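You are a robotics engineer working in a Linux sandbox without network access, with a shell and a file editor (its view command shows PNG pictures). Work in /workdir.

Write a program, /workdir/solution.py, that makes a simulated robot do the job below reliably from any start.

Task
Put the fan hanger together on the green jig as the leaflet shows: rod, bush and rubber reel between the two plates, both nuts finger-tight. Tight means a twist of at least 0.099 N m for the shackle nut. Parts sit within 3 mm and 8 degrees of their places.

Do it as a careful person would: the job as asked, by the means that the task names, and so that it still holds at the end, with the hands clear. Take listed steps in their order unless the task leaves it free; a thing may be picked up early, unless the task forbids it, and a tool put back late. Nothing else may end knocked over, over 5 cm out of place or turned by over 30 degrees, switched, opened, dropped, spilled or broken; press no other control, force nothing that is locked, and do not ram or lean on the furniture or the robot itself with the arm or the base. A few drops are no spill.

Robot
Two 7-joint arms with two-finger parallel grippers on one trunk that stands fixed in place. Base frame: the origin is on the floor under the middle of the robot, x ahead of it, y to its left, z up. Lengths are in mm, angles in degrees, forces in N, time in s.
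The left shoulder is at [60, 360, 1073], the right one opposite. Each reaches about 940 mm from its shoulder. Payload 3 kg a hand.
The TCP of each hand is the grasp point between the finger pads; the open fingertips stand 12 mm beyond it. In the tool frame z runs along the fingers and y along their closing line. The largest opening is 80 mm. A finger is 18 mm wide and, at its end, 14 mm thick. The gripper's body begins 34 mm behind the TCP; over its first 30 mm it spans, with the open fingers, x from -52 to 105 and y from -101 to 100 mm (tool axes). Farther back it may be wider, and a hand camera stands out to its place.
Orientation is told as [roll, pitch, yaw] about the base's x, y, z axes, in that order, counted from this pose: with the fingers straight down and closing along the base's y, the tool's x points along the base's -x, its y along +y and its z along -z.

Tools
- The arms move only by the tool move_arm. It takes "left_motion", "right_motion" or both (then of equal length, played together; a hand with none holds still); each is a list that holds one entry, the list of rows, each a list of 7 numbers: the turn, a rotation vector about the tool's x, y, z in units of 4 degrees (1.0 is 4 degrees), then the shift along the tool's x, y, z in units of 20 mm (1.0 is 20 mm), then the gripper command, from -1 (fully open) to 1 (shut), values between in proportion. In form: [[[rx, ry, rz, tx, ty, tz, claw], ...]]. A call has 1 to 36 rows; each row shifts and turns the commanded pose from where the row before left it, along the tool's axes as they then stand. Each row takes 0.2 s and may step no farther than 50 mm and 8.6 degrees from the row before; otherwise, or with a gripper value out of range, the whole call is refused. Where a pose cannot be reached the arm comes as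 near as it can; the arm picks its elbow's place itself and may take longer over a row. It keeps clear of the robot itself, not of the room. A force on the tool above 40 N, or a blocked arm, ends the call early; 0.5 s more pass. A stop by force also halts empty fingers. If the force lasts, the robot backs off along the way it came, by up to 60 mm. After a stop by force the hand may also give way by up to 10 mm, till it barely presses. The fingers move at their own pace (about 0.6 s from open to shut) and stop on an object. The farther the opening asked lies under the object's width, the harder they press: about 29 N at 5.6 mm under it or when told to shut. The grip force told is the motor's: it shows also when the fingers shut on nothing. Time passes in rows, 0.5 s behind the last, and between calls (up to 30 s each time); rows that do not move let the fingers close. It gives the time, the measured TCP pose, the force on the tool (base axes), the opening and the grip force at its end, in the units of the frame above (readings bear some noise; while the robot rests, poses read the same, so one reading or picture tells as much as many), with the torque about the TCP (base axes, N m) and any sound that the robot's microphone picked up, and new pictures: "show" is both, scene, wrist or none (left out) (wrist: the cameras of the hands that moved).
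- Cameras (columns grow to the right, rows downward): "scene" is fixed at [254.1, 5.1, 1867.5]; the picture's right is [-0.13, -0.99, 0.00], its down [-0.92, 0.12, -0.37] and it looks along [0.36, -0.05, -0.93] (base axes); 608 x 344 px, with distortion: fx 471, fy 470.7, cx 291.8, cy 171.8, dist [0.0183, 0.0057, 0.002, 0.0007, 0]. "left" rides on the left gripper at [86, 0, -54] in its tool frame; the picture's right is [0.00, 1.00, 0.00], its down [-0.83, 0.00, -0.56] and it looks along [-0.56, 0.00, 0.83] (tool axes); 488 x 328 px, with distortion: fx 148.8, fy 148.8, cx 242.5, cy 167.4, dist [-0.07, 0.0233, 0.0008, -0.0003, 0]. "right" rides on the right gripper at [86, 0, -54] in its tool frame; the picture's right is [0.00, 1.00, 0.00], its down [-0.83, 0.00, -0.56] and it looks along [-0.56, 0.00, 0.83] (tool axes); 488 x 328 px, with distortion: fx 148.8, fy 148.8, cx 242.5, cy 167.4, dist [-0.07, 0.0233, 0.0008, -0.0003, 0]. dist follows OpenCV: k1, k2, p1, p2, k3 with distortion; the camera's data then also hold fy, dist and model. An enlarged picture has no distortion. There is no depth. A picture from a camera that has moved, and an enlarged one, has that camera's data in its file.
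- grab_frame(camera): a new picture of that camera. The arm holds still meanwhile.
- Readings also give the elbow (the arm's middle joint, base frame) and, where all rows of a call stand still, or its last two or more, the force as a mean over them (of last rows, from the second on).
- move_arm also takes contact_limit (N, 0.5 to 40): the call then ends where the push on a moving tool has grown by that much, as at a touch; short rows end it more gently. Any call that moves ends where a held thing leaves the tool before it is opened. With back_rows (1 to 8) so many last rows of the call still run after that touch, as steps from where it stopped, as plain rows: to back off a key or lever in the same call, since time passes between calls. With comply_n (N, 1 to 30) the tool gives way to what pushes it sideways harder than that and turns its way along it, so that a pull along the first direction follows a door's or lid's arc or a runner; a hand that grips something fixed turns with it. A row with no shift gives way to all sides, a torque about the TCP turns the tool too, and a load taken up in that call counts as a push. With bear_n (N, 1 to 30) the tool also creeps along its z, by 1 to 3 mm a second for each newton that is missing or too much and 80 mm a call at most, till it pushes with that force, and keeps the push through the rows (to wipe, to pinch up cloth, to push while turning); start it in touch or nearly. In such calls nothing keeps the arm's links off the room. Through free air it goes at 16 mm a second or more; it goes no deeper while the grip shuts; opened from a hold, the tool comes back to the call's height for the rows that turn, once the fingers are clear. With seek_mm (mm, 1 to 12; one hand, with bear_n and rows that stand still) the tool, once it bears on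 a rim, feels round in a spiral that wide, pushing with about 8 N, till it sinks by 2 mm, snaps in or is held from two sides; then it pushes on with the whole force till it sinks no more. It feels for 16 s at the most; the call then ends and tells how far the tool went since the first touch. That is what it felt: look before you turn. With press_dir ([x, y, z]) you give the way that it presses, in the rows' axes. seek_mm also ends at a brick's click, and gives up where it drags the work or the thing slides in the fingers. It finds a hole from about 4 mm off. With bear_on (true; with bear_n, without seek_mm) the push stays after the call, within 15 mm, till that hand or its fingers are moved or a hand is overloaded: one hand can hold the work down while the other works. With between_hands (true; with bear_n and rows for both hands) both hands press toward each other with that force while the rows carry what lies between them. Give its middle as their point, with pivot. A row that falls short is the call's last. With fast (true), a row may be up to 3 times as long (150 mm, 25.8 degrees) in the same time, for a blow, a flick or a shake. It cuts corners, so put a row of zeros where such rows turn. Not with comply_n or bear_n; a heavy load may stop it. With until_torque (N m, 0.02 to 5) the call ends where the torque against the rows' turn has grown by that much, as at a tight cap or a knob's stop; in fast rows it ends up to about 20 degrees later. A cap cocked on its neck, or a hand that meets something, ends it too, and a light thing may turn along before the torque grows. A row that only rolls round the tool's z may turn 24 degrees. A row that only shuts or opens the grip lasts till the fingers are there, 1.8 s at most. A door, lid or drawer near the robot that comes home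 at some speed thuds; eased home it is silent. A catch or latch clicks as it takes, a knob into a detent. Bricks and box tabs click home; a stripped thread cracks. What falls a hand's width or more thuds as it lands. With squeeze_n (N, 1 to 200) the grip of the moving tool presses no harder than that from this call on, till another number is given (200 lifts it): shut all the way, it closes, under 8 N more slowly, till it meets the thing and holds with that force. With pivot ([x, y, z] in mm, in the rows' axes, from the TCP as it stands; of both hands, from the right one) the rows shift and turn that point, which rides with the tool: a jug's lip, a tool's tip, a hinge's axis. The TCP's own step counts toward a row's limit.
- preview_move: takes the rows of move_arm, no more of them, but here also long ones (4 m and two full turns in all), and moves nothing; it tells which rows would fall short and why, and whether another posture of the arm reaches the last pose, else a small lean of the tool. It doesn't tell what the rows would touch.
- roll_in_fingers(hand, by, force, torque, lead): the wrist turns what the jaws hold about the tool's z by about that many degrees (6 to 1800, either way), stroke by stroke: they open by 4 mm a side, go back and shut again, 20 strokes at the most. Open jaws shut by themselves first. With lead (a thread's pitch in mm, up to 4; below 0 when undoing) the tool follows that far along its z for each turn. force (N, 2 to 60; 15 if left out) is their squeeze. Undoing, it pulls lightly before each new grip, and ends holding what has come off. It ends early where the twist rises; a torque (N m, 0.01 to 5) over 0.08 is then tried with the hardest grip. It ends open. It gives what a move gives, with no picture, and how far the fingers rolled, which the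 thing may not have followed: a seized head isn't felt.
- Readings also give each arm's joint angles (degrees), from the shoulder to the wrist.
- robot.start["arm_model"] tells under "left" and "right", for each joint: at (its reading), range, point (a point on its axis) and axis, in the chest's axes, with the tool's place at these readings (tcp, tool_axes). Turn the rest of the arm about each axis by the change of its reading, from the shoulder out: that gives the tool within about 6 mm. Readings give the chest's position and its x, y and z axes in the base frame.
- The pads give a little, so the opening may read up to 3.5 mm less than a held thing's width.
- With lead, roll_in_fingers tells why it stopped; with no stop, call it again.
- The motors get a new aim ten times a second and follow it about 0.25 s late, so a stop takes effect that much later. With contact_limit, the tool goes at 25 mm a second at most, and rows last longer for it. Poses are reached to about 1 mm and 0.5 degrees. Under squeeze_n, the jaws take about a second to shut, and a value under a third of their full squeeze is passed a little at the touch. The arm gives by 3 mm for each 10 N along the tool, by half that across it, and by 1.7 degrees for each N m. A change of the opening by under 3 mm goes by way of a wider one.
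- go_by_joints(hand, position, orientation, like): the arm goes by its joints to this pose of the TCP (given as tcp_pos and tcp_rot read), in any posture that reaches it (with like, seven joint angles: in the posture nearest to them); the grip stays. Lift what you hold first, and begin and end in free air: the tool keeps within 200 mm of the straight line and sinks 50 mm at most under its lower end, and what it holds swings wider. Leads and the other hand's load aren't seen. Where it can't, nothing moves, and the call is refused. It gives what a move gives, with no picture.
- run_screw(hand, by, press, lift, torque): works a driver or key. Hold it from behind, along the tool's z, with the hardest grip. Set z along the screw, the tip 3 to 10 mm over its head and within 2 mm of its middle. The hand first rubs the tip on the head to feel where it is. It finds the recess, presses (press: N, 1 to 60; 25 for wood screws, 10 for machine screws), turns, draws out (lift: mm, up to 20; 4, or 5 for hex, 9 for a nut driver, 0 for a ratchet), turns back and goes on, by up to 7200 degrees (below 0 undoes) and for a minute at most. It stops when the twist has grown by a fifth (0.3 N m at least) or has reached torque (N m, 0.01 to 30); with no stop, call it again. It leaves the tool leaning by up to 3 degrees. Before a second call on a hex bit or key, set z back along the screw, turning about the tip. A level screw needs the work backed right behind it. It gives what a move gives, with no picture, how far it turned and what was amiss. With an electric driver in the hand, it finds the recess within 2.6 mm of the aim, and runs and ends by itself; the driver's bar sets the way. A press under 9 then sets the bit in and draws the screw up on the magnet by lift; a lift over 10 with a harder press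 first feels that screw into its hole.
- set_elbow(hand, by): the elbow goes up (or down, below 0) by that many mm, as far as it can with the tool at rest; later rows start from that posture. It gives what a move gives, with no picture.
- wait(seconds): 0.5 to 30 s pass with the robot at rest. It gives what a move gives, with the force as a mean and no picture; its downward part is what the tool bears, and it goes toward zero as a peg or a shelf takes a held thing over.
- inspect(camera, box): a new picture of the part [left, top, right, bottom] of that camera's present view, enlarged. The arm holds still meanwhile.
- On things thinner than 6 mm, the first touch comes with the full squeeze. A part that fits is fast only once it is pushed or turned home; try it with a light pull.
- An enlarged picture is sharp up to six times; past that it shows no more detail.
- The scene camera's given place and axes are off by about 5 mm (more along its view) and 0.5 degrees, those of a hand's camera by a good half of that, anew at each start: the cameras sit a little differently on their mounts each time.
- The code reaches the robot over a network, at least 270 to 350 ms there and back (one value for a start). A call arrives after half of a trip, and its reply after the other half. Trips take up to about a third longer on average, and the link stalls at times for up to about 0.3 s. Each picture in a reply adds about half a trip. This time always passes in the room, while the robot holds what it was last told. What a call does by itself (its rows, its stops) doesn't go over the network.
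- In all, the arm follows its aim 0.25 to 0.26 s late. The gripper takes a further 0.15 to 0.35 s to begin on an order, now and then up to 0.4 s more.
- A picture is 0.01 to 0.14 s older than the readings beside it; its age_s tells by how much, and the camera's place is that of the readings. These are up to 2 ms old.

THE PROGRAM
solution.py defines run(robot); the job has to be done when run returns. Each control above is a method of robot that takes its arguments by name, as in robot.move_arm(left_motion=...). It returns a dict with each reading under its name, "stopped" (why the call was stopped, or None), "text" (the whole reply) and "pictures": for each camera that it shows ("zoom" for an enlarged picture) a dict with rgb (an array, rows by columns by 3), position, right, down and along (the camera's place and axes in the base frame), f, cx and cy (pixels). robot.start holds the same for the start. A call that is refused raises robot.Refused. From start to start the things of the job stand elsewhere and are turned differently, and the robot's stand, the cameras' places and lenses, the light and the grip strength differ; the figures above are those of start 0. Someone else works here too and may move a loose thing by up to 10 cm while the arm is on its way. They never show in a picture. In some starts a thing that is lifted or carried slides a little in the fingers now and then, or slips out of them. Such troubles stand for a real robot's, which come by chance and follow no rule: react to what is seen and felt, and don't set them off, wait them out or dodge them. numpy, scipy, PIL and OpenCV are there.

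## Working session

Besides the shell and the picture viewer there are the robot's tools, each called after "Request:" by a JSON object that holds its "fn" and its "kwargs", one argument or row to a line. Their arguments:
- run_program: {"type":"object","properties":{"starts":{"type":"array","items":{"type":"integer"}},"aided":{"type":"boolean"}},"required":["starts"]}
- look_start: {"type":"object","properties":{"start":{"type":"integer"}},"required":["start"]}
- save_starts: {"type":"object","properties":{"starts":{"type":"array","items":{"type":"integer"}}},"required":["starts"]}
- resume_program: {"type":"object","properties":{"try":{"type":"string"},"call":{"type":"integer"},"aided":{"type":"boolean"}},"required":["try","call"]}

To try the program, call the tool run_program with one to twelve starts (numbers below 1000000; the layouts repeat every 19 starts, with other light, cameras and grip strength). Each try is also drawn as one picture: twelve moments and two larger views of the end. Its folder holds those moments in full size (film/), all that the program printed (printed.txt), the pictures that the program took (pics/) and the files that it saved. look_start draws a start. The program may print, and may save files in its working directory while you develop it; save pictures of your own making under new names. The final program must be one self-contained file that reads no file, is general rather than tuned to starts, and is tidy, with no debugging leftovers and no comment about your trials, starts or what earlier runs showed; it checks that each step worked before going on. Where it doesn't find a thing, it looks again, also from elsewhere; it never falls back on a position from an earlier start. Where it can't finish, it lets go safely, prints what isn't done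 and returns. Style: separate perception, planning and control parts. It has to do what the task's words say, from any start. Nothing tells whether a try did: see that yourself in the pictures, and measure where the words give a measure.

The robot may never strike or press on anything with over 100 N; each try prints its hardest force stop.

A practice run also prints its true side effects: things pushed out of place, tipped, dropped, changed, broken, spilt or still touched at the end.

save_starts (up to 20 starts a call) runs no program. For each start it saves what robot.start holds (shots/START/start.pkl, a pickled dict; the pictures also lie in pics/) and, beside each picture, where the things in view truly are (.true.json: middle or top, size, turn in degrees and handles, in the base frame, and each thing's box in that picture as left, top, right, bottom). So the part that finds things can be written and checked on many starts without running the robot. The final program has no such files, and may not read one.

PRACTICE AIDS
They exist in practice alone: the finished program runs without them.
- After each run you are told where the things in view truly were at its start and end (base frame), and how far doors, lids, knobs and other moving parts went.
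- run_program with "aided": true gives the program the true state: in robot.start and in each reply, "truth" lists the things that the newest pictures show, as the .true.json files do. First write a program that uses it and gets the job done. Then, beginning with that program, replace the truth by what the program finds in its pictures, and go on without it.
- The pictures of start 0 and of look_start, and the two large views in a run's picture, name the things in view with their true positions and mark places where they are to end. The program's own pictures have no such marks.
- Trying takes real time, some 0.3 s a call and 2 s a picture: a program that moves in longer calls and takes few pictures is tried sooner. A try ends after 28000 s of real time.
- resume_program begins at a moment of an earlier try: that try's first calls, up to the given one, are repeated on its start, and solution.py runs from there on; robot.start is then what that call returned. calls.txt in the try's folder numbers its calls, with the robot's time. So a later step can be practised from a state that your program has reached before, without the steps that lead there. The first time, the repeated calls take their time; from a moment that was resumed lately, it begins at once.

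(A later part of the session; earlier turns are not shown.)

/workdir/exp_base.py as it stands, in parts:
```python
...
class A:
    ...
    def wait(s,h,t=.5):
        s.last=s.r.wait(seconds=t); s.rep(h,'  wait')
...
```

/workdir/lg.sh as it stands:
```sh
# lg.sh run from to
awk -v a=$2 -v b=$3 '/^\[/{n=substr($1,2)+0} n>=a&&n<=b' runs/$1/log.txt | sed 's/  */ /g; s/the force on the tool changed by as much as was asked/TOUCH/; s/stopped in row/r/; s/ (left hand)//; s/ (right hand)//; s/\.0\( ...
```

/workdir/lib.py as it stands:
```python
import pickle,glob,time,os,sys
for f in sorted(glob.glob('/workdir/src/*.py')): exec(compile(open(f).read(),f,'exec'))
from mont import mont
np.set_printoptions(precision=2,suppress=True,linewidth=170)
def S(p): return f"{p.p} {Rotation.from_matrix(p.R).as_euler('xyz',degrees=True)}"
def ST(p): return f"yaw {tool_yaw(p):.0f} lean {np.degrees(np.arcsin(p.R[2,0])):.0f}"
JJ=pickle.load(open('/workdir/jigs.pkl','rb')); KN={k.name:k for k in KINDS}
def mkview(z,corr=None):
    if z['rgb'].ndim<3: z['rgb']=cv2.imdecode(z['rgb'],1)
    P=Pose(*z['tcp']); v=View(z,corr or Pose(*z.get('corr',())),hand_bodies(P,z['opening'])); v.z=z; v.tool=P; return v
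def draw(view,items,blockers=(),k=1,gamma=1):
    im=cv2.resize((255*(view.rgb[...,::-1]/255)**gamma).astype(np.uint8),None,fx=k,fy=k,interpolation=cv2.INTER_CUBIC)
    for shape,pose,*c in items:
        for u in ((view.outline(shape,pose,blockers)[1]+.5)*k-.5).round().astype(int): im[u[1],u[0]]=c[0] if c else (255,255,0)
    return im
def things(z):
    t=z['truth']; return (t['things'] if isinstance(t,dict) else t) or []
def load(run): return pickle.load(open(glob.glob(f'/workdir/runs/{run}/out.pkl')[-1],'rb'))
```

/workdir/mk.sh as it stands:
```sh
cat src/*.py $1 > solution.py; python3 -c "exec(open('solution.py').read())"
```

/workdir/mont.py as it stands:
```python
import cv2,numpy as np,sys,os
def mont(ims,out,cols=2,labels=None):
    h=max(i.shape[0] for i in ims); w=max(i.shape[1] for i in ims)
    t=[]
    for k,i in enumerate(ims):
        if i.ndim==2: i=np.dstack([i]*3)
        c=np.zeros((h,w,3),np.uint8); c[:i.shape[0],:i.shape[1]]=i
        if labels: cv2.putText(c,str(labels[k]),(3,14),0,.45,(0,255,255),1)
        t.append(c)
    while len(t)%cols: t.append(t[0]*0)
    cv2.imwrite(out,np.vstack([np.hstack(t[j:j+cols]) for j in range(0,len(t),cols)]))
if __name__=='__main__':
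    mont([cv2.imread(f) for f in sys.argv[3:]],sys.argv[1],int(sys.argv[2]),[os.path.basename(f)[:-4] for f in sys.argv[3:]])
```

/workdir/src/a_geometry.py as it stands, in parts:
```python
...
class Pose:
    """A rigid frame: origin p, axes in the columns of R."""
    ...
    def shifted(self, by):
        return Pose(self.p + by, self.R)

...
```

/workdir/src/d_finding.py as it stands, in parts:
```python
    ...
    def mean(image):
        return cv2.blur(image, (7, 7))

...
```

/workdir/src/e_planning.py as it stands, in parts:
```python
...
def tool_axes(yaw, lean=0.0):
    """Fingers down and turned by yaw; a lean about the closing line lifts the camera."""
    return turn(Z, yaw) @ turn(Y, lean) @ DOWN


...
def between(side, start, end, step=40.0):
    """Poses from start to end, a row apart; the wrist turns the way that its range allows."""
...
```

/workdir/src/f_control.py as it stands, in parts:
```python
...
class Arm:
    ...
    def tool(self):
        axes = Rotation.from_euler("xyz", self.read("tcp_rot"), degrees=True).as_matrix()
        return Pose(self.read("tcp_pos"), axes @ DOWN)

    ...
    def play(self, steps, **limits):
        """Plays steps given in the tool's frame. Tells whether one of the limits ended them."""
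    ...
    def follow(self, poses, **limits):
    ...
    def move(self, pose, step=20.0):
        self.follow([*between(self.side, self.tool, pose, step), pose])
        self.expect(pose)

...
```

View /workdir/v/a.png

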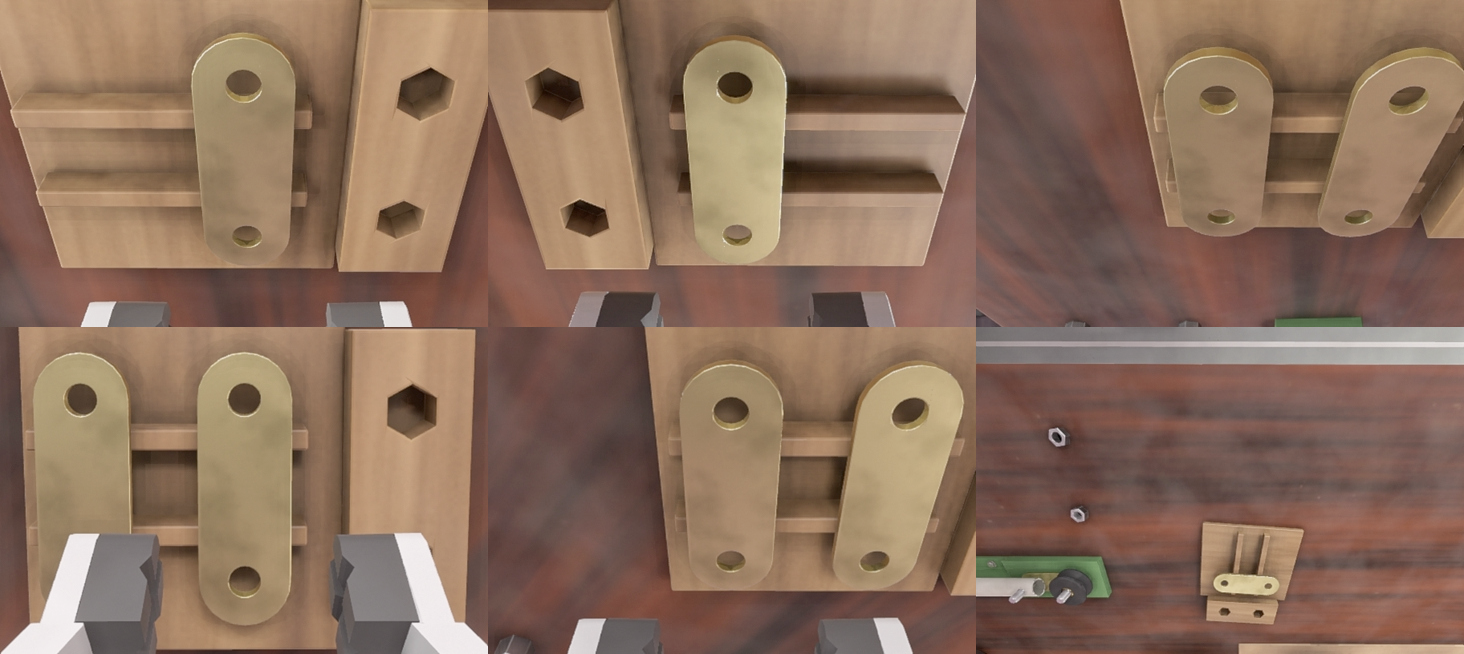

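```bash
cd /workdir && sh lg.sh 014_start0 48 106 170 | grep -v "^ [a-z]* \[" ; head -c 1500 runs/014_start0/calls.txt
```

```text
[48 110s p25] calibrate [ 0.23 -3.05 -4.46][-0.6 -0.2 -0.2] [739.08 148.24 800. ][ 0. 0. -89.9] [0.96, 0.94, 0.94]
[48 110s p25] parts 14s 
[48 110s p25] STEP outer bolt
[48 110s p25] plan 1.1s bolt left direct cost 242 [580.3 391.8 836.4] yaw 36 lean 30
[52 147s p26] locate bolt [578.66 390.81 799.97][ -0. 0. 172.4] moved [-0.04 0.19 0.03] [0.8] truth-est [ 0.3 -0.8 -0.1] yaw -8.0 tilt 0
[52 147s p26] plan 1.0s bolt left direct cost 243 [580.2 392. 836.4] yaw 37 lean 30
[54 155s p26] mv 6 [579.5, 391.6, 852.9] [0.1, 29.8, 37.3] F [0.1, -0.3, 1] [0.02, -0.02, -0.01] o 20.6 
[55 155s p27] locate bolt [578.87 390.71 798.85][ -0. 0. 172.] moved [ 0.21 -0.1 -1.12] [0.79] truth-est [ 0.1 -0.7 1. ] yaw -8.0 tilt 0
[57 158s p27] mv 5 [581.6, 393.3, 834.8] [0.1, 30, 36.9] F [-0.3, -0.5, -0.1] [0.01, -0.02, -0.03] o 20.6 
[60 162s p28] held bolt d [0.22 0.58 0. ] [ 0.63 -0.15 -0.4 ] [0.81] truth-est [0.4 0.1 0.9] yaw -8.0 tilt 0
[62 174s p28] hover [737.1 200.1 903.1] yaw -165 lean 30 o 6.9
[63 174s p29] held bolt d [-0.09 -0.19 0. ] [-0.24 -0.01 0.17] [0.85] truth-est [0.4 0. 0.7] yaw 151.0 tilt 1
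[64 174s p30] jig [740.25 148.08 800. ][ 0. 0. -90.]
[65 177s p30] align [ 0.6 -0.4 -0.17]
[66 180s p30] mv 13 [735.6, 199.8, 853.1] [-0.3, 30.2, -165.3] F [0.3, -0.5, -0.3] [0.01, -0.01, -0.03] o 6.9 
[67 180s p31] held bolt d [-0.09 -0.33 0. ] [-0.04 0.08 0.31] [0.86] truth-est [-0.2 0.1 0.7] yaw 150.0 tilt 0
[72 187s p31] align [ 0.01 -0.96 -0.25]
[73 189s p31] mv 6 [736.8, 198.9, 842.5] [-0.3, 30.3, -165.3] F [0.9, 0.3, 2] [-0.02, -0.03, -0.01] o 6.9 
[73 189s p31] let go, mouth [740.53 200.04 806.57]
[76 192s p32] fitted outer bolt [-52.13 0.15 7.05][-0. -0.2 60.1] d [-0.13 0.15 -0.35] [0.8] truth-est [-0.3 -0.3 0.8] yaw 150.0 tilt 0
[76 192s p32] STEP inner bolt
[76 192s p32] plan 0.8s bolt left direct cost 28 [674.3 224.5 836.1] yaw -131 lean 30
[78 199s p33] locate bolt [675.99 225.77 799.68][-0. -0. 12.4] moved [ 0.33 -0.22 0.02] [0.8] truth-est [ 0. -0.8 0.2] yaw -107.0 tilt 0
[78 199s p33] plan 0.7s bolt left direct cost 28 [674.5 224.4 836.1] yaw -138 lean 30
[80 204s p33] mv 6 [674.1, 224.7, 852.2] [-0.3, 30.1, -137.5] F [0.1, 0, -0.1] [-0.02, -0.02, -0.01] o 20.7 
[81 204s p34] locate bolt [676.04 225.85 800.14][-0. -0. 12.5] moved [0.05 0.09 0.46] [0.8] truth-est [-0. -0.9 -0.3] yaw -107.0 tilt 0
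[83 208s p34] mv 5 [674.7, 224.8, 836.7] [0.2, 30, -137.5] F [0, -0.5, 0.6] [0.02, -0.03, 0] o 20.7 
[86 211s p35] held bolt d [-0.38 0.14 -0. ] [0.31 0.05 0.28] [0.81] truth-est [ 0.1 -0.2 0. ] yaw -107.0 tilt 0
[87 217s p35] hover [738.9 148.5 901.4] yaw -180 lean 30 o 6.8
[88 217s p36] held bolt d [ 0.48 0.12 -0. ] [ 0.06 -0.09 -0.16] [0.82] truth-est [-0.5 -0.5 0. ] yaw -150.0 tilt 0
[89 217s p37] jig [740.3 148. 800. ][ 0. 0. -89.9]
[90 219s p37] align [0.11 0.45 0.1 ]
[91 222s p37] mv 13 [738.5, 147.6, 854.7] [0.1, 29.9, -179.9] F [0.5, -0.6, -0.3] [0, -0.01, 0] o 6.8 
[92 222s p38] held bolt d [-0.07 -0.35 -0. ] [ 0.02 -0.02 0.13] [0.83] truth-est [-0.2 -0.9 -0.3] yaw -150.0 tilt 0
[94 225s p38] align [-0.13 -0.1 -0.87]
[95 227s p38] mv 6 [739.5, 147.5, 847.9] [-0.5, 29.9, 179.4] F [0.4, 0.1, -1] [0.01, 0, -0.01] o 6.8 r 3: TOUCH
[97 228s p39] held bolt d [ 0.32 -0.08 -0. ] [-0.14 -0.17 -0.15] [0.85] truth-est [0.1 0.1 0.2] yaw -150.0 tilt 0
[102 235s p39] align [-0.45 0.92 0.53]
[103 237s p39] mv 7 [738.6, 147.5, 844.1] [0, 30.4, -179.9] F [-1, -0.3, -0.4] [0.02, 0.01, -0.02] o 6.8 r 7: TOUCH
[103 237s p39] let go, mouth [740.2 147.77 807.54]
[106 240s p40] fitted inner bolt [0.28 0.02 7.14][-0. -0.1 60.3] d [ 0.28 0.02 -0.26] [0.77] truth-est [-0.3 0.2 0.7] yaw -150.0 tilt 0
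[106 240s p40] STEP lower plate
[106 240s p40] plan 0.4s plate left direct cost 199 [698.4 350.7 824. ] yaw -52 lean 30
1 4.2 s move_arm
2 7.0 s move_arm
3 7.3 s grab_frame
4 7.9 s inspect
5 10.1 s move_arm
6 10.5 s grab_frame
7 11.0 s inspect
8 13.2 s move_arm
9 13.5 s grab_frame
10 14.0 s inspect
11 16.2 s move_arm
12 16.5 s grab_frame
13 17.0 s inspect
14 19.2 s move_arm
15 19.5 s grab_frame
16 19.9 s inspect
17 29.6 s move_arm
18 29.9 s inspect
19 38.2 s move_arm
20 39.3 s move_arm
21 39.5 s inspect
22 47.9 s move_arm
23 49.0 s move_arm
24 49.3 s inspect
25 63.2 s move_arm
26 67.4 s move_arm
27 67.8 s grab_frame
28 68.3 s inspect
29 70.5 s move_arm
30 70.9 s grab_frame
31 71.3 s inspect
32 73.5 s move_arm
33 73.8 s grab_frame
34 74.3 s inspect
35 76.4 s move_arm
36 76.8 s grab_frame
37 77.2 s inspect
38 79.4 s move_arm
39 79.7 s grab_frame
40 80.2 s inspect
41 90.0 s move_arm
42 90.2 s inspect
43 98.7 s move_arm
44 99.7 s move_arm
45 100.0 s inspect
46 108.4 s move_arm
47 109.5 s move_arm
48 109.8 s inspect
49 138.3 s move_arm
50 141.7 s move_arm
51 146.9 s move_arm
52 147.3 s inspect
53 152.6 s move_arm
54 154.6 s move_arm
55 154.9 s inspect
56 156.3 s move_arm
57 158.1 s move_arm
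58 159.5 s move_arm
59 162.0 s move_arm
60 162.3 s inspect
61 170.9 s move_arm
62 174.3 s move_arm
63 174.7 s inspect
64 175.3 s inspect
65 176.6 s move_arm
66 180.1 s move_arm
67 180.4 s inspect
68 181.9 s move_arm
69 183.2 s move_arm
70 184.3 s move_arm
71 185.6 s move_arm
72 186.8 s move_arm
73 188.7 s move_arm
74 190.5 s move_arm
75 192.3 s move_arm
76 192.6 s inspect
77 199.1 s move_arm
78 199.4 s inspect
7
```

```bash
cd /workdir && wc -l e*.py; grep -n "comply\|bear_n\|seek" e*.py | cut -c1-200; cat e4.py | head -40 | cut -c1-220; ls runs/00*/ runs/010* runs/011* | head -60 | tr '\n' ' '
```

```text
   26 e1.py
   29 e2.py
   23 e3.py
   38 e4.py
   30 e5.py
   27 e6.py
   41 e7.py
   78 exp_arm.py
   41 exp_base.py
  333 total
e1.py:21:            a.rows([[0]*6+[1]]*2,bear_n=6,seek_mm=2,press_dir=[float(x) for x in a.pose.R.T@-Z]); a.rep('seek'); print('  err',S(G.inverse()@a.pose@H)); inhand(a,'bolt',H,26,16)
e3.py:19:            spin(60,bear_n=3,until_torque=.12); a.look(G.p-5*Z,16,'roll'); a.tr('nut')
def prev(a,T):
    P=a.pose; rv=turn_vector(P.R.T@T.R); n=6; R=P.R; rows=[]
    for i in range(n):
        rows.append([float(x) for x in [*(rv/n/4),*(R.T@(T.p-P.p)/n/20),a.g]]); R=R@turn(rv/n,1)
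    return a.r.preview_move(**{a.h+'_motion':[rows]})['text']
def run(robot):
    a,b,J=setup(robot)
    p=[599,214,800]
    a.go(Pose(np.array(p)+[5,0,85],tool(0)),quiet=1); a.go(Pose(np.array(p)+[5,0,60],tool(0)),rest=2,quiet=1)
    P=locate(a,'nut',p,range(-30,30,6),16,5); yaw=wrap(heading(P.R[:,0]),60); fr=(1,.3,1,1,3,1)
    H=pick(a,'nut',P,Pose(P(13.3*Z),tool(yaw)),26,12,5,fr)
    G=Pose(J([0,0,52]),turn(Z,heading(P.R[:,0])-yaw+60))
    H=insert(a,'nut',H,G,8,12,5,fr,lim=3); H=inhand(a,'nut',H,12,5,fr)
    N=a.pose@H; z=N.p[2]; yaw=wrap(heading(N.R[:,0])-60,60)+60
    def spin(deg,step=23,**kw):
        n=int(np.ceil(abs(deg)/step)); a.rows([[0,0,deg/n/4,0,0,max(deg,0)/n/360*1.25/20,a.g]]*n,**kw)
    a.grip(24)
    for i in range(11):
        t0=time.time()
        a.go(Pose([*J.p[:2],z+13.5],tool(yaw)),quiet=1); a.g=1; a.rows([[0]*6+[1]]); spin(240,until_torque=.09); a.rep(f'spin {time.time()-t0:.1f} z={z+13.5-1.25*240/360:.1f}'); z-=1.25*240/360
        if a.last['stopped']: break
        a.g=1-24/40; a.rows([[0]*6+[a.g]]); spin(-240)
    a.look(G.p-5*Z,16,'roll'); a.tr('nut'); a.tr('bolt')
    for i in range(14):
        a.last=robot.wait(seconds=2); a.rep('w')
        if abs(a['ft_torque'][2])>.4: break
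        spin(3)
    a.look(G.p-5*Z,16,'roll'); a.tr('nut'); a.tr('bolt')
    a.grip(30); a.go(a.pose.shifted(40*Z),10,rest=2,quiet=1); draw(a.look(J([-26,0,40]),40,'done'),[],'done'); a.tr('nut'); a.tr('plate'); a.tr('bolt')
    a.go(Pose([760,360,900],tool(0)),quiet=1)
    for zz in(815,865):
      for lean in (0,-10,-30):
        for d in (700,706,710,713,716,719,725):
            l=np.radians(-lean); dz=zz+207*np.cos(l)-88*np.sin(l)-1073; x=60+np.sqrt(d*d-dz*dz)+207*np.sin(l)+88*np.cos(l)
            t=prev(a,Pose([x,360,zz],tool(0,lean)))
            if 'every' not in t: print(zz,lean,d,round(x),t); break
    for x in (840,850,855,860,864): a.go(Pose([x,360,900],tool(0)),rest=2); print(a['joint angles'])
    save()
runs/002_start0/: calls.txt film film.png out.pkl pics printed.txt solution.py  runs/003_start0/: calls.txt film film.png out.pkl pics printed.txt solution.py  runs/005_start11/: calls.txt film film.png pics printed.txt solution.py  runs/006_start11/: calls.txt film film.png out.pkl pics printed.txt solution.py  runs/007_start0/: calls.txt film film.png o001_bolt.png o002_bolt_held.png o003_bolt_held.png o004_bolt_held.png o005_bolt_held.png o006_bolt_held.png o007_placed.png o008_bolt.png o009_bolt_held.png o010_bolt_held.png o011_bolt_held.png o012_bolt_held.png o013_placed.png out.pkl pics printed.txt solution.py  runs/008_start0/: calls.txt film 
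```

```bash
cd /workdir && cat e5.py | cut -c1-200; echo ....; cat e6.py | cut -c1-200 | head -12; ls old; head -c 1500 runs/003_start0/printed.txt
```

```text
def prev(a,T):
    P=a.pose; rv=turn_vector(P.R.T@T.R); n=6; R=P.R; rows=[]
    for i in range(n):
        rows.append([float(x) for x in [*(rv/n/4),*(R.T@(T.p-P.p)/n/20),a.g]]); R=R@turn(rv/n,1)
    return a.r.preview_move(**{a.h+'_motion':[rows]})['text']
def run(robot):
    a,b,J=setup(robot)
    p=[599,214,800]
    a.go(Pose(np.array(p)+[5,0,85],tool(0)),quiet=1); a.go(Pose(np.array(p)+[5,0,60],tool(0)),rest=2,quiet=1)
    P=locate(a,'nut',p,range(-30,30,6),16,5); yaw=wrap(heading(P.R[:,0]),60); fr=(1,.3,1,1,3,1)
    H=pick(a,'nut',P,Pose(P(13.3*Z),tool(yaw)),26,12,5,fr)
    G=Pose(J([0,0,52]),turn(Z,heading(P.R[:,0])-yaw+60))
    H=insert(a,'nut',H,G,8,12,5,fr,lim=3); H=inhand(a,'nut',H,12,5,fr)
    N=a.pose@H; z=N.p[2]; yaw=wrap(heading(N.R[:,0])-60,60)+60
    def spin(deg,step=23,**kw):
        n=int(np.ceil(abs(deg)/step)); a.rows([[0,0,deg/n/4,0,0,max(deg,0)/n/360*1.25/20,a.g]]*n,**kw)
    a.grip(24)
    for i in range(11):
        t0=time.time()
        a.go(Pose([*J.p[:2],z+13.5],tool(yaw)),quiet=1); a.g=1; a.rows([[0]*6+[1]]); spin(240,until_torque=.09); a.rep(f'spin {time.time()-t0:.1f} z={z+13.5-1.25*240/360:.1f}'); z-=1.25*240/360
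        if a.last['stopped']: break
        a.g=1-24/40; a.rows([[0]*6+[a.g]]); spin(-240)
    a.look(G.p-5*Z,16,'roll'); a.tr('nut'); a.tr('bolt')
    print(a.last['text'])
    for q in (.08,.1,.12,.14,.16,.18,.2,.24,.28,.32,.4,.5):
        a.last=robot.wait(seconds=.5); a.rep('w')
        spin(30,step=3,until_torque=q); a.rep(f'q {q}')
        if q in(.16,.28,.5): a.look(G.p-5*Z,16,'roll'); a.tr('nut'); a.tr('bolt')
    a.grip(30); a.go(a.pose.shifted(40*Z),10,rest=2,quiet=1); draw(a.look(J([-26,0,40]),40,'done'),[],'done'); a.tr('nut'); a.tr('plate'); a.tr('bolt')
    save()
....
def rough_jig(pictures):
    xs,ys=np.meshgrid(np.arange(400,1000,2.),np.arange(-500,500,2.),indexing='ij'); G=np.dstack([xs,ys,0*xs+808]); r=[]
    for z in pictures.values():
        v=View(z,Pose()); q=v.camera.inverse()(G.reshape(-1,3))
        uv=cv2.projectPoints(q,np.zeros(3),np.zeros(3),np.array([[z['f'],0,z['cx']],[0,z['fy'],z['cy']],[0,0,1]]),z['dist'])[0].reshape(*G.shape[:2],2).astype(np.float32)
        im=cv2.remap(v.rgb,uv,None,1)
        m=((im[...,1]>1.12*im[...,0])&(im[...,1]>1.12*im[...,2])&(im[...,1]>40)).astype(np.uint8)
        n,l,st,ce=cv2.connectedComponentsWithStats(m)
        if n<2: continue
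        k=1+st[1:,4].argmax(); (cx,cy),(a,b),an=cv2.minAreaRect(G[l==k][:,:2].astype(np.float32))
        if max(a,b)>260: r.append((cx,cy+58))
    return Pose([*np.median(r,0),800],turn(Z,-90))
src0
[ 450. -250. 1050.] right [449.5, -249.6, 1048.5] [0.2, 0.1, 0.1] F [0.3, -0.5, -0.2] o 80.2 0.0 None 1.9
[720. 140. 900.] left [720.8, 138.4, 900.1] [0.1, 0.1, 0.0] F [-0.1, 0.1, 0.1] o 79.9 0.1 None 4.7
  wait left [720.6, 138.9, 899.9] [0.0, 0.0, 0.0] F [0.0, 1.0, 0.1] o 79.9 0.0 None 6.0
  wait left [720.6, 138.9, 899.8] [0.0, 0.0, 0.0] F [-0.3, -0.1, 0.5] o 79.9 0.1 None 7.3
  wait left [720.6, 138.9, 899.9] [0.0, 0.0, 0.0] F [0.4, 1.2, 0.1] o 79.9 0.1 None 11.1
[0, 0, 0] left [720.6, 138.9, 899.9] [0.0, 0.0, 0.0] F [-0.1, -0.3, -0.9] o 79.9 0.0 None 12.2
[0, 0, 0] left [720.6, 138.9, 899.9] [0.0, 0.0, 0.0] F [-0.2, -0.5, -0.3] o 79.9 0.0 None 13.2
[0.2, 0, 0] left [720.6, 138.9, 899.9] [0.0, 0.0, 0.0] F [-0.1, -0.5, -0.1] o 79.9 0.1 None 14.3
[0.2, 0, 0] left [719.6, 138.7, 901.0] [0.0, 0.0, 0.0] F [0.1, 0.3, -0.2] o 79.9 0.0 None 15.4
[0.2, 0, 0] left [719.6, 138.7, 901.0] [0.0, 0.0, 0.0] F [-0.1, -0.6, 0.6] o 79.9 0.0 None 16.4
[-0.2, 0, 0] left [719.6, 138.7, 901.1] [0.0, 0.0, 0.0] F [1.1, -0.6, -0.2] o 79.9 0.0 None 17.4
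[-0.2, 0, 0] left [719.6, 138.7, 901.1] [0.0, 0.0, 0.0] F [0.4, 0.2, -0.7] o 79.9 0.0 None 18.5
[-0.2, 0, 0] left [719.6, 138.7, 901.1] [0.0, 0.0, 0.0] F [0.1, 0.6, -0.7] o 79.9 0.0 None 19.5
[0, 0.2, 0] left [719.6, 138.7, 901.1] [0.0, 0.0, 0.0] F [0.4, -0.8, 0.2] o 79.9 0.1 None 20.6
[0, 0.2, 0] left [720.6, 139.8, 899.9] [0.0, 0.0, 0.0] F [0.4, 0.2, 0.6] o 79.9 0.1 None 21.5
[0, 0.2, 0] left [720.5, 139.7, 900.0] [0.0, 0.0, 0.0] F [0.4, -0.4, -0.
```

```bash
cd /workdir && tail -c +1500 runs/003_start0/printed.txt | sed 's/ F \[.*//' | head -60; sed -n 1,40p exp_arm.py | cut -c1-200; grep -m1 "held thing left" runs/014_start0/log.txt
```

```text
.1] o 79.9 0.0 None 22.6
[0, -0.2, 0] left [720.5, 139.7, 900.0] [0.0, 0.0, 0.0]
[0, -0.2, 0] left [720.5, 139.7, 900.0] [0.0, 0.0, 0.0]
[0, -0.2, 0] left [719.4, 138.9, 901.0] [0.0, 0.0, 0.0]
[0, 1, 0] left [720.3, 140.1, 900.1] [0.0, 0.0, 0.0]
[0, -1, 0] left [720.2, 139.0, 900.2] [0.0, 0.0, 0.0]
[1, 0, 0] left [719.2, 139.2, 900.7] [0.0, 0.0, 0.0]
[-1, 0, 0] left [719.8, 139.2, 901.0] [0.0, 0.0, 0.0]
[0, 0, 1] left [720.1, 138.9, 899.9] [0.0, 0.0, 0.0]
[0, 0, -1] left [720.1, 140.3, 901.1] [0.0, 0.0, 0.0]
[0, 0, 20] left [718.9, 140.2, 881.7] [0.0, -0.1, 0.0]
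[0, 0, -20] left [718.3, 140.3, 900.6] [0.0, 0.0, 0.0]
[0, 20, 0] left [718.9, 160.9, 901.2] [0.0, 0.0, 0.0]
[0, -20, 0] left [718.0, 140.2, 901.0] [0.1, 0.0, 0.0]
[20, 0, 0] left [698.4, 139.6, 900.9] [0.0, -0.1, 0.0]
[-20, 0, 0] left [718.8, 139.2, 899.8] [0.0, 0.1, 0.0]
  wait left [718.7, 139.3, 899.5] [0.0, 0.0, 0.0]
real 30.724279165267944
[750. 135. 880.] left [750.0, 134.8, 880.3] [0.0, 0.1, 0.0]
  wait left [749.9, 134.9, 880.2] [0.0, 0.0, 0.0]
['left_joint angles: [13.2, 43.9, 6.4, 82.0, -5.4, 54.4, 20.9]']
[820. 135. 880.] left [822.0, 134.7, 880.2] [0.0, 0.1, 0.0]
  wait left [822.1, 134.9, 880.6] [0.0, 0.0, 0.0]
['left_joint angles: [13.8, 62.6, 5.6, 48.2, -5.3, 69.4, 18.2]']
[750. 135. 880.] left [749.7, 135.3, 879.5] [0.1, 0.1, -90.2]
  wait left [749.7, 135.1, 879.4] [0.0, 0.1, -90.0]
['left_joint angles: [2.2, 45.9, 21.0, 81.7, -18.2, 55.8, -62.4]']
[750. 135. 880.] left [750.1, 135.7, 879.5] [0.1, 0.0, 60.3]
  wait left [750.0, 135.4, 879.4] [0.1, 0.0, 60.0]
['left_joint angles: [22.7, 43.9, -6.1, 82.0, 5.1, 54.4, 75.3]']
[750. 135. 960.] left [750.4, 135.0, 959.4] [-0.1, 0.0, -0.4]
  wait left [750.4, 134.8, 959.4] [-0.2, 0.0, -0.2]
['left_joint angles: [14.8, 38.0, 4.3, 79.7, -2.9, 62.3, 19.4]']
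[750. 135. 880.] left [749.0, 135.3, 880.5] [0.2, -30.0, 0.2]
  wait left [749.0, 135.3, 880.5] [0.2, -30.0, 0.2]
['left_joint angles: [27.9, 36.8, -11.6, 106.1, -19.7, 10.0, 39.1]']
[750. 135. 860.] left [749.9, 135.3, 861.0] [-0.2, 0.0, -45.3]
  wait left [749.9, 136.3, 860.8] [-0.1, 0.0, -45.1]
['left_joint angles: [5.6, 46.7, 16.1, 81.9, -14.5, 53.5, -19.6]']
dict_keys(['stopped', 'text', 'taken', 'truth', 'pictures']) taken
[700.  20. 880.] left [700.2, 20.2, 880.2] [-0.2, -0.3, 0.2]
  wait left [700.2, 20.0, 879.8] [-0.2, -0.2, -0.2]
[750.   0. 880.] left [750.3, -0.2, 879.4] [0.1, 0.1, -89.8]
  wait left [750.2, -0.6, 879.4] [0.0, 0.1, -89.8]
[640. 135. 900.] left [639.8, 135.4, 900.9] [-0.2, 0.0, -0.1]
 left [640.0, 135.2, 901.0] [-0.2, 0.1, 0.2]
 left [640.0, 135.3, 901.1] [-0.2, 0.1, 0.1]
 left [640.0, 135.3, 901.1] [-0.2, 0.1, 0.1]
real 86.27772355079651

import pickle,time
np.set_printoptions(precision=2,suppress=True,linewidth=170)
DOWN=np.diag([-1.,1,-1])
MOUNT=Pose([86.1,0,-54.3],[[0,-.8271,-.5620],[1,0,0],[0,-.5620,.8271]])
def tool(yaw,lean=0): return turn(Z,yaw)@turn(Y,lean)@DOWN
def S(p): return f"{p.p} {Rotation.from_matrix(p.R).as_euler('xyz',degrees=True)}"
OUT=[]
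class Arm:
    def __init__(s,robot,side): s.r=robot; s.h=side; s.last=robot.start; s.g=-1; s.corr=Pose()
    def __getitem__(s,k): return s.last[s.h+'_'+k]
    @property
    def pose(s): return Pose(s['tcp_pos'],Rotation.from_euler('xyz',s['tcp_rot'],degrees=True).as_matrix()@DOWN)
    def rep(s,tag=''):
        extra=[l for l in s.last['text'].split('\n') if not l.startswith(('left','right','chest','time_s','stopped'))]
        print(' ',tag,s['tcp_pos'],s['tcp_rot'],'F',s['force'],s['ft_torque'],'o',s['opening'],s['finger_force'],(s.last['stopped'] or '').split('; the commanded')[0].replace('the force on the tool ch
    def rows(s,rows,**kw): s.last=s.r.move_arm(**{s.h+'_motion':[[[float(x) for x in r] for r in rows]]},**kw)
    def go(s,T,step=40,rest=0,quiet=False,**kw):
        P=s.pose; rv=turn_vector(P.R.T@T.R); mid=-55 if s.h=='left' else 55
        yw=lambda M:wrap(heading(M[:,1])-90-mid)
        if abs(yw(T.R)-yw(P.R))>180: rv=rv*(1-360/np.linalg.norm(rv))
        n=max(1,int(np.ceil(max(np.linalg.norm(T.p-P.p)/step,np.linalg.norm(rv)/8.4)))); R=P.R; rows=[]
        for i in range(n):
            rows.append([*(rv/n/4),*(R.T@(T.p-P.p)/n/20),s.g]); R=R@turn(rv/n,1)
        rows+=[[0]*6+[s.g]]*rest
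        while rows: s.rows(rows[:36],**kw); rows=rows[36:]
        if not quiet: s.rep('go '+str(T.p))
    def grip(s,w,n=1,**kw):
        s.g=1-w/40; s.rows([[0]*6+[s.g]]*n,**kw); s.rep(f'grip {w}')
    def look(s,pt,rad,tag=''):
        c=(s.pose@MOUNT@s.corr).inverse()(pt); x=c[:2]/c[2]; r2=x@x
        u=x*(1-.07*r2+.0233*r2*r2)*148.8+[242.5,167.4]; r=max(rad/c[2]*148.8,27)
        b=[int(max(0,u[0]-r*1.49)),int(max(0,u[1]-r)),int(min(488,u[0]+r*1.49)),int(min(328,u[1]+r))]
        rep=s.r.inspect(camera=s.h,box=b); z=rep['pictures']['zoom']; P=s.pose; w=s['opening']
        OUT.append(dict(z,tag=tag,hand=s.h,tcp=(P.p,P.R),opening=w,corr=(s.corr.p,s.corr.R),truth=rep.get('truth'))); s.truth=rep.get('truth')
        return View(z,s.corr,[(FINGER,P@Pose(k*w/2*Y,turn(Z,90-90*k))) for k in(1,-1)]+[(PALM,P)])
    def tr(s,name):
        t=s.truth['things'] if isinstance(s.truth,dict) else s.truth
        print('   truth',[(x['centre'],x['yaw'],x['tilt'],x['foot_top_z']) for x in t if x['name'].endswith(name)])
def draw(view,items,name,blockers=()):
[157 346s p54]     mv 30 [675.1, -103.8, 879.6] [0.0, 0.1, -46.0] F [0.4, -0.2, 0.7] [0.01, -0.01, 0.0] o 0.0 stopped in row 1 (left hand): the held thing left the tool
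```

```bash
cd /workdir && cat > e8.py <<'E'
import pickle
def run(robot):
    side='left'; a=Arm(robot,side); out=[]
    k=int(abs(a.tool.p[0])*10)%3
    for P in [Pose([740,150,900],tool_axes(-50)),Pose([620,60,900],tool_axes(-150))]:
        a.move(P.shifted(12*Z),40)
        for pace,kw in ((.4,dict(contact_limit=4)),(1.5,dict(contact_limit=4)),(4,dict(contact_limit=4)),(1.5,dict(comply_n=2))):
            for rep in range(6):
                a.move(P.shifted(12*Z)); r=[a.tool.p-P.p-12*Z]
                for z in (8,4,0):
                    a.follow(between(side,a.tool,P.shifted(z*Z),pace),**kw); r.append(a.tool.p-P.p-z*Z)
                out.append((P.p,pace,kw,np.array(r)))
    pickle.dump(out,open('out.pkl','wb'))
E
sh mk.sh e8.py
```

```text
(no output)
```

Request:
{"fn": "run_program", "kwargs": {
  "starts": [0,9],
  "aided": true
}}

```text
start 0: the program ran to its end; ended at 315 s after 194 calls; force stops 0; side effects: none; picture: runs/015_start0/film.png
truly, at the start (base frame, mm): white down rod middle [600.0, 36.0, 826.0], turned -82.0 degrees; shackle bolt middle [676.0, 225.0, 822.0], turned -107.0 degrees; shackle plate middle [697.0, 352.0, 817.0], turned -52.0 degrees; shackle bolt middle [579.0, 390.0, 822.0], turned -8.0 degrees; shackle plate middle [662.0, 324.0, 817.0], turned -52.0 degrees; brass reel bush middle [675.0, -104.0, 810.0], turned -116.0 degrees; rubber hanger reel middle [799.0, -133.0, 810.0], turned -105.0 degrees; shackle nut middle [650.0, 192.0, 804.0], turned 98.0 degrees; shackle nut middle [599.0, 214.0, 804.0], turned 83.0 degrees; wooden rod rest middle [600.0, 36.0, 812.0], turned -82.0 degrees; wooden parts board middle [696.0, 351.0, 808.0], turned -52.0 degrees
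truly, at the end (base frame, mm): white down rod middle [600.0, 36.0, 826.0], turned -82.0 degrees; shackle bolt middle [676.0, 225.0, 822.0], turned -107.0 degrees; shackle plate middle [697.0, 352.0, 817.0], turned -52.0 degrees; shackle bolt middle [579.0, 390.0, 822.0], turned -8.0 degrees; shackle plate middle [662.0, 324.0, 817.0], turned -52.0 degrees; brass reel bush middle [675.0, -104.0, 810.0], turned -116.0 degrees; rubber hanger reel middle [799.0, -133.0, 810.0], turned -105.0 degrees; shackle nut middle [599.0, 214.0, 804.0], turned 83.0 degrees; wooden rod rest middle [600.0, 36.0, 812.0], turned -82.0 degrees; spent capacitor middle [905.0, 80.0, 827.0], turned -130.0 degrees; wooden parts board middle [696.0, 351.0, 808.0], turned -52.0 degrees; spent capacitor middle [955.0, 60.0, 827.0], turned 160.0 degrees; burnt stator middle [945.0, -65.0, 919.0], turned 90.0 degrees; scorched rotor ring middle [945.0, -65.0, 865.0], turned 110.0 degrees; scorched rotor ring middle [945.0, -65.0, 839.0], turned 100.0 degrees; scorched rotor ring middle [945.0, -65.0, 813.0], turned 90.0 degrees

start 9: the program ran to its end; ended at 315 s after 194 calls; force stops 0; side effects: none; picture: runs/015_start9/film.png
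truly, at the start (base frame, mm): white down rod middle [529.0, -151.0, 826.0], turned -92.0 degrees; shackle bolt middle [710.0, 13.0, 822.0], turned 165.0 degrees; shackle plate middle [641.0, 252.0, 817.0], turned -94.0 degrees; shackle bolt middle [580.0, -44.0, 822.0], turned -68.0 degrees; shackle plate middle [596.0, 255.0, 817.0], turned -94.0 degrees; brass reel bush middle [473.0, -276.0, 810.0], turned -95.0 degrees; rubber hanger reel middle [624.0, -279.0, 810.0], turned -108.0 degrees; shackle nut middle [490.0, 78.0, 804.0], turned 68.0 degrees; shackle nut middle [561.0, 73.0, 804.0], turned 12.0 degrees; wooden rod rest middle [529.0, -151.0, 812.0], turned -92.0 degrees; burnt stator middle [845.0, -215.0, 919.0], turned 90.0 degrees; scorched rotor ring middle [845.0, -215.0, 865.0], turned 110.0 degrees; scorched rotor ring middle [845.0, -215.0, 839.0], turned 100.0 degrees; hanger leaflet middle [710.0, -565.0, 933.0], turned -103.0 degrees; wooden parts board middle [639.0, 252.0, 808.0], turned -94.0 degrees; scorched rotor ring middle [845.0, -215.0, 813.0], turned 90.0 degrees
truly, at the end (base frame, mm): white down rod middle [529.0, -151.0, 826.0], turned -92.0 degrees; shackle bolt middle [710.0, 13.0, 822.0], turned 165.0 degrees; shackle plate middle [641.0, 252.0, 817.0], turned -94.0 degrees; shackle bolt middle [580.0, -44.0, 822.0], turned -68.0 degrees; shackle plate middle [596.0, 255.0, 817.0], turned -94.0 degrees; brass reel bush middle [473.0, -276.0, 810.0], turned -95.0 degrees; rubber hanger reel middle [624.0, -279.0, 810.0], turned -108.0 degrees; shackle nut middle [490.0, 78.0, 804.0], turned 68.0 degrees; shackle nut middle [561.0, 73.0, 804.0], turned 12.0 degrees; wooden parts board middle [639.0, 252.0, 808.0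], turned -94.0 degrees; spent capacitor middle [805.0, -70.0, 827.0], turned -130.0 degrees; wooden rod rest middle [529.0, -151.0, 812.0], turned -92.0 degrees; beige motor cover middle [853.0, 175.0, 817.0], turned 90.0 degrees; spent capacitor middle [855.0, -90.0, 827.0], turned 160.0 degrees; slot wedge bag middle [927.0, 35.0, 836.0]; spent capacitor middle [900.0, -80.0, 827.0], turned 90.0 degrees
```

```bash
cd /workdir && python3 - <<'E'
from lib import *
for s in (0,9):
    o=load(f'015_start{s}')
    for i in range(0,len(o),6):
        E=np.array([x[3] for x in o[i:i+6]])
        print(s,o[i][0],o[i][1],list(o[i][2])[0][:4],'rms lat',np.sqrt((E[...,:2]**2).sum(2).mean(0)),'mean',*[m.round(1) for m in E.mean(0)[1:]])
o=load('015_start0')
for x in o[6:12]: print(*[r.round(1) for r in x[3]])
E
```

```text
0 [740. 150. 900.] 0.4 cont rms lat [1.01 1.32 0.84 1.06] mean [ 0.5  0.  -0.4] [ 0.1  0.1 -0.3] [-0.  -0.  -0.1]
0 [740. 150. 900.] 1.5 cont rms lat [0.91 0.57 1.05 0.6 ] mean [ 0.2 -0.   0. ] [0.4 0.6 0.2] [-0.2 -0.1  0.2]
0 [740. 150. 900.] 4 cont rms lat [0.99 0.8  0.65 0.72] mean [-0.  -0.1 -0.2] [ 0.2 -0.  -0.3] [-0.  -0.1  0.2]
0 [740. 150. 900.] 1.5 comp rms lat [0.6  0.46 0.4  0.4 ] mean [ 0.   0.1 -0.3] [-0.  -0.2  0.2] [0.1 0.  0. ]
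0 [620.  60. 900.] 0.4 cont rms lat [0.6  0.7  0.55 0.65] mean [0.2 0.1 0.2] [ 0.1 -0.1 -0.4] [ 0.2  0.4 -0.4]
0 [620.  60. 900.] 1.5 cont rms lat [0.58 0.66 0.5  0.48] mean [0.  0.2 0.1] [-0.1  0.  -0.1] [ 0.1 -0.1 -0.2]
0 [620.  60. 900.] 4 cont rms lat [0.9  0.89 0.77 0.69] mean [0.4 0.1 0.2] [-0.1  0.   0. ] [ 0.  -0.3 -0.3]
0 [620.  60. 900.] 1.5 comp rms lat [0.82 0.72 0.45 0.43] mean [0.  0.5 0. ] [ 0.   0.1 -0. ] [-0.1 -0.2  0. ]
9 [740. 150. 900.] 0.4 cont rms lat [1.45 1.64 0.62 1.02] mean [-1.2 -0.3 -0. ] [ 0.1  0.3 -0.3] [-0.1  0.2 -0.5]
9 [740. 150. 900.] 1.5 cont rms lat [1.05 1.19 0.5  1.08] mean [0.2 0.5 0.1] [-0.  -0.  -0.3] [ 0.2 -0.4  0.3]
9 [740. 150. 900.] 4 cont rms lat [0.81 1.06 0.89 0.78] mean [0.1 0.5 0.2] [-0.5 -0.5 -0.1] [0.2 0.1 0.2]
9 [740. 150. 900.] 1.5 comp rms lat [0.84 0.53 0.51 0.55] mean [ 0.1  0.1 -0. ] [ 0.1 -0.  -0.1] [0.1 0.  0.1]
9 [620.  60. 900.] 0.4 cont rms lat [0.97 1.11 1.14 0.83] mean [ 0.4 -0.3 -0.3] [ 0.7  0.2 -0.2] [-0.4  0.  -0.2]
9 [620.  60. 900.] 1.5 cont rms lat [1.38 1.14 0.76 0.84] mean [0.7 0.6 0. ] [-0.1 -0.2 -0.4] [0.1 0.1 0.5]
9 [620.  60. 900.] 4 cont rms lat [1.4  0.95 0.94 0.84] mean [-0.1  0.6  0. ] [0.6 0.2 0.3] [-0.5 -0.3 -0.2]
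9 [620.  60. 900.] 1.5 comp rms lat [1.11 0.44 0.35 0.4 ] mean [-0.   0.   0.1] [-0.1  0.  -0. ] [ 0.1  0.2 -0.1]
[-1.1  0.2  0.2] [ 0.2 -1.  -0.2] [1.3 1.  0.1] [-0.5 -0.2  0. ]
[ 0.3  0.1 -0.8] [ 0.2  0.2 -0.3] [-0.4 -0.1  1.1] [ 0.6  0.4 -0.3]
[-0.4 -1.1 -0.6] [0.1 0.1 0.9] [-0.1  0.6 -0.3] [0.  0.3 0.1]
[-0.8 -0.9 -0.5] [ 0.7  0.  -0.3] [0.1 1.1 0.4] [-0.4 -0.6  0.9]
[ 0.   0.1 -0.7] [-0.1  0.2  0.2] [0.9 0.1 0.2] [-0.1 -0.6  0.4]
[-0.5 -0.7 -0.1] [-0.1  0.5 -0.1] [ 0.9  0.7 -0.1] [-0.6 -0.1  0.1]
```

```bash
cd /workdir && python3 - <<'E'
from lib import *
for s in (0,9):
    o=load(f'015_start{s}')
    for a,b in ((0,18),(18,24),(24,42),(42,48)):
        E=np.vstack([x[3] for x in o[a:b]]); C=np.cumsum(E,0)
        print(s,a,'lag1',(E[1:]*E[:-1]).mean(0)/(E**2).mean(0),'std',E.std(0),'cum std',C.std(0),'cum end',C[-1])
o=load('015_start9'); E=np.vstack([x[3] for x in o[:24]]); C=np.cumsum(E,0).reshape(-1,4,3)
for c in C: print(*[r.round(1) for r in c])
E
```

```text
0 0 lag1 [-0.34 -0.38 -0.46] std [0.65 0.62 0.58] cum std [0.75 0.88 1.21] cum end [ 1.2  1.4 -3.1]
0 18 lag1 [-0.2  -0.14 -0.09] std [0.36 0.31 0.54] cum std [0.44 0.34 0.47] cum end [0.1 0.9 0.5]
0 24 lag1 [-0.3  -0.41 -0.3 ] std [0.53 0.42 0.54] cum std [1.14 0.43 1.16] cum end [ 0.5  0.9 -3.5]
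0 42 lag1 [-0.42 -0.31 -0.54] std [0.35 0.52 0.49] cum std [0.29 0.5  0.53] cum end [ 0.7 -0.7  0.4]
9 0 lag1 [-0.39 -0.2  -0.34] std [0.81 0.66 0.77] cum std [0.98 0.65 1.23] cum end [-4.8  1.5 -3.6]
9 18 lag1 [-0.18 -0.24 -0.33] std [0.36 0.48 0.61] cum std [0.82 0.82 0.68] cum end [ 2.9  2.3 -1.3]
9 24 lag1 [-0.35 -0.31 -0.42] std [0.78 0.69 0.69] cum std [0.79 0.66 1.57] cum end [ 1.6 -2.2 -5. ]
9 42 lag1 [-0.07 -0.34 -0.11] std [0.51 0.38 0.35] cum std [0.66 0.46 0.45] cum end [-2.6  1.5  0.3]
[-0.4  1.3 -0.3] [-2.5  0.7 -2.4] [-2.9  1.6 -1.5] [-2.   1.8 -0.8]
[-1.2  2.1 -2.1] [-1.7  1.3 -1.7] [-1.1  1.7 -1.1] [-2.2  1.4 -1.2]
[-0.9 -0.1 -1.7] [-3.3  0.7 -0.8] [-2.8  0.6 -2.6] [-2.4  0.7 -2.6]
[-0.7  0.1 -2.8] [-2.  -0.2 -1.9] [-1.7  0.4 -2.2] [-3.3  1.1 -3.6]
[-2.8  0.2 -2.3] [-2.5  0.4 -2.9] [-2.5  0.6 -4. ] [-2.6  1.2 -4.9]
[-1.9  2.3 -4.2] [-3.1  1.5 -3.8] [-3.3  1.3 -4.2] [-2.6  1.2 -5.3]
[-3.6  1.9 -4.8] [-3.6  1.8 -4.2] [-3.8  1.8 -4.5] [-3.5  1.1 -4.6]
[-4.9  1.2 -4.6] [-3.2  2.3 -4.9] [-3.3  2.2 -5.3] [-3.5  0.4 -5.1]
[-3.1 -0.9 -4.1] [-3.5  0.7 -3.9] [-3.7  1.  -3.9] [-3.7  1.2 -4.1]
[-4.2  0.8 -3. ] [-3.7  1.8 -3.6] [-2.9  1.7 -4.2] [-3.5  2.  -3.6]
[-4.   2.5 -4.5] [-4.4  2.  -5.3] [-4.6  1.4 -4.5] [-3.1  1.5 -4.2]
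[-3.7  1.5 -5. ] [-3.8  1.5 -3.8] [-4.1  1.9 -5.3] [-3.6  1.6 -4.5]
[-2.2  1.9 -4.2] [-3.6  2.  -4.5] [-3.4  1.1 -4.4] [-3.6  1.9 -4. ]
[-3.6  1.5 -4.2] [-3.6  1.4 -4.7] [-4.1  1.  -5.3] [-3.4  1.  -4.7]
[-3.1  1.4 -5.2] [-3.4  2.  -5. ] [-4.3  1.3 -3.7] [-4.   0.6 -4.6]
[-4.8  0.4 -4.2] [-3.9  1.2 -3.5] [-4.8  1.3 -4.1] [-4.1  1.  -3.4]
[-4.   1.4 -3.7] [-3.4  1.3 -3.3] [-4.   0.8 -4.4] [-3.8  1.6 -4. ]
[-4.3  1.  -5.2] [-3.6  2.4 -4.5] [-4.   1.6 -3.9] [-4.8  1.5 -3.6]
[-4.3  1.8 -5. ] [-3.7  2.  -4.7] [-4.   2.1 -5. ] [-3.9  2.2 -4.7]
[-3.9  2.1 -3.7] [-3.2  2.  -4. ] [-3.4  1.5 -4. ] [-3.1  2.2 -3.8]
[-3.1  1.6 -3.1] [-3.5  1.8 -3.4] [-3.4  2.3 -3.5] [-2.9  1.8 -3.3]
[-2.3  2.7 -4.2] [-2.5  3.3 -3.8] [-2.3  2.9 -4.3] [-2.6  2.5 -3.6]
[-2.1  3.8 -4.9] [-2.2  4.  -5.2] [-2.   3.7 -5.3] [-1.5  3.9 -5.6]
[-2.   3.5 -4.6] [-2.   3.1 -4.7] [-1.5  3.7 -4.3] [-1.9  3.8 -4.9]
```

```bash
cd /workdir && cat > e8.py <<'E'
import pickle
def run(robot):
    side='left'; a=Arm(robot,side); out=[]
    for P in [Pose([740,150,900],tool_axes(-50))]:
        for pace,kw,rest in ((1.5,{},0),(1.5,dict(contact_limit=4),0),(1.5,dict(contact_limit=4),4),(1.5,dict(comply_n=2),0),(1.5,dict(comply_n=2,contact_limit=4),0)):
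            a.move(P.shifted(12*Z),40)
            try:
              for rep in range(8):
                r=[]
                for z in (8,4,0):
                    a.play([Pose(4/3*Z)]*3+[Pose()]*rest,**kw); r.append(a.tool.p-P.p-z*Z)
                a.readings=robot.wait(seconds=1); r.append(a.tool.p-P.p)
                a.play([Pose(-12*Z),Pose()]); r.append(a.tool.p-P.p-12*Z)
                out.append((P.p,pace,kw,np.array(r)))
            except robot.Refused as e: print(e)
    print(a.readings['text'])
    pickle.dump(out,open('out.pkl','wb'))
E
sh mk.sh e8.py
```

```text
(no output)
```

Request:
{"fn": "run_program", "kwargs": {
  "starts": [9],
  "aided": true
}}

```text
start 9: the program ran to its end; ended at 318 s after 205 calls; force stops 0; side effects: none; picture: runs/016_start9/film.png
truly, at the start (base frame, mm): white down rod middle [529.0, -151.0, 826.0], turned -92.0 degrees; shackle bolt middle [710.0, 13.0, 822.0], turned 165.0 degrees; shackle plate middle [641.0, 252.0, 817.0], turned -94.0 degrees; shackle bolt middle [580.0, -44.0, 822.0], turned -68.0 degrees; shackle plate middle [596.0, 255.0, 817.0], turned -94.0 degrees; brass reel bush middle [473.0, -276.0, 810.0], turned -95.0 degrees; rubber hanger reel middle [624.0, -279.0, 810.0], turned -108.0 degrees; shackle nut middle [490.0, 78.0, 804.0], turned 68.0 degrees; shackle nut middle [561.0, 73.0, 804.0], turned 12.0 degrees; wooden rod rest middle [529.0, -151.0, 812.0], turned -92.0 degrees; burnt stator middle [845.0, -215.0, 919.0], turned 90.0 degrees; scorched rotor ring middle [845.0, -215.0, 865.0], turned 110.0 degrees; scorched rotor ring middle [845.0, -215.0, 839.0], turned 100.0 degrees; hanger leaflet middle [710.0, -565.0, 933.0], turned -103.0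 degrees; wooden parts board middle [639.0, 252.0, 808.0], turned -94.0 degrees; scorched rotor ring middle [845.0, -215.0, 813.0], turned 90.0 degrees
truly, at the end (base frame, mm): white down rod middle [529.0, -151.0, 826.0], turned -92.0 degrees; shackle bolt middle [710.0, 13.0, 822.0], turned 165.0 degrees; shackle plate middle [641.0, 252.0, 817.0], turned -94.0 degrees; shackle bolt middle [580.0, -44.0, 822.0], turned -68.0 degrees; shackle plate middle [596.0, 255.0, 817.0], turned -94.0 degrees; brass reel bush middle [473.0, -276.0, 810.0], turned -95.0 degrees; rubber hanger reel middle [624.0, -279.0, 810.0], turned -108.0 degrees; shackle nut middle [490.0, 78.0, 804.0], turned 68.0 degrees; shackle nut middle [561.0, 73.0, 804.0], turned 12.0 degrees; beige motor cover middle [853.0, 175.0, 817.0], turned 90.0 degrees; wooden parts board middle [639.0, 252.0, 808.0], turned -94.0 degrees; slot wedge bag middle [927.0, 35.0, 836.0]; wound stator middle [848.0, 358.0, 879.0], turned 100.0 degrees; spent capacitor middle [805.0, -70.0, 827.0], turned -130.0 degrees; grey motor cover middle [848.0, 358.0, 818.0], turned 90.0 degrees; spent capacitor middle [855.0, -90.0, 827.0], turned 160.0 degrees
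time_s: 317.9
left_tcp_pos: [735.2, 151.6, 916.1]
left_tcp_rot: [-0.2, -0.1, -49.9]
left_force: [-0.5, 0.4, -0.3]
left_ft_torque: [0.0, 0.02, -0.02]
left_opening: 80.0
left_finger_force: 0.2
left_joint angles: [9.7, 37.6, 9.3, 87.6, -6.5, 55.4, -29.1]
left_elbow: [310.6, 303.7, 1275.2]
right_tcp_pos: [586.0, -285.2, 1078.1]
right_tcp_rot: [0.0, 0.0, 0.0]
right_force: [-0.4, 0.5, -0.1]
right_ft_torque: [-0.02, 0.0, 0.04]
right_opening: 80.0
right_finger_force: 0.1
right_joint angles: [5.2, -3.0, 2.9, 121.1, 0.2, 61.9, 8.0]
right_elbow: [125.5, -350.0, 1393.3]
left joints allow a turn about the tool's z of: [200.0, -160.0]
chest position: [0.1, -0.0, 1073.0]
chest axes: [[1.0, 0.0, 0.0], [0.0, 1.0, 0.0], [0.0, 0.0, 1.0]]
```

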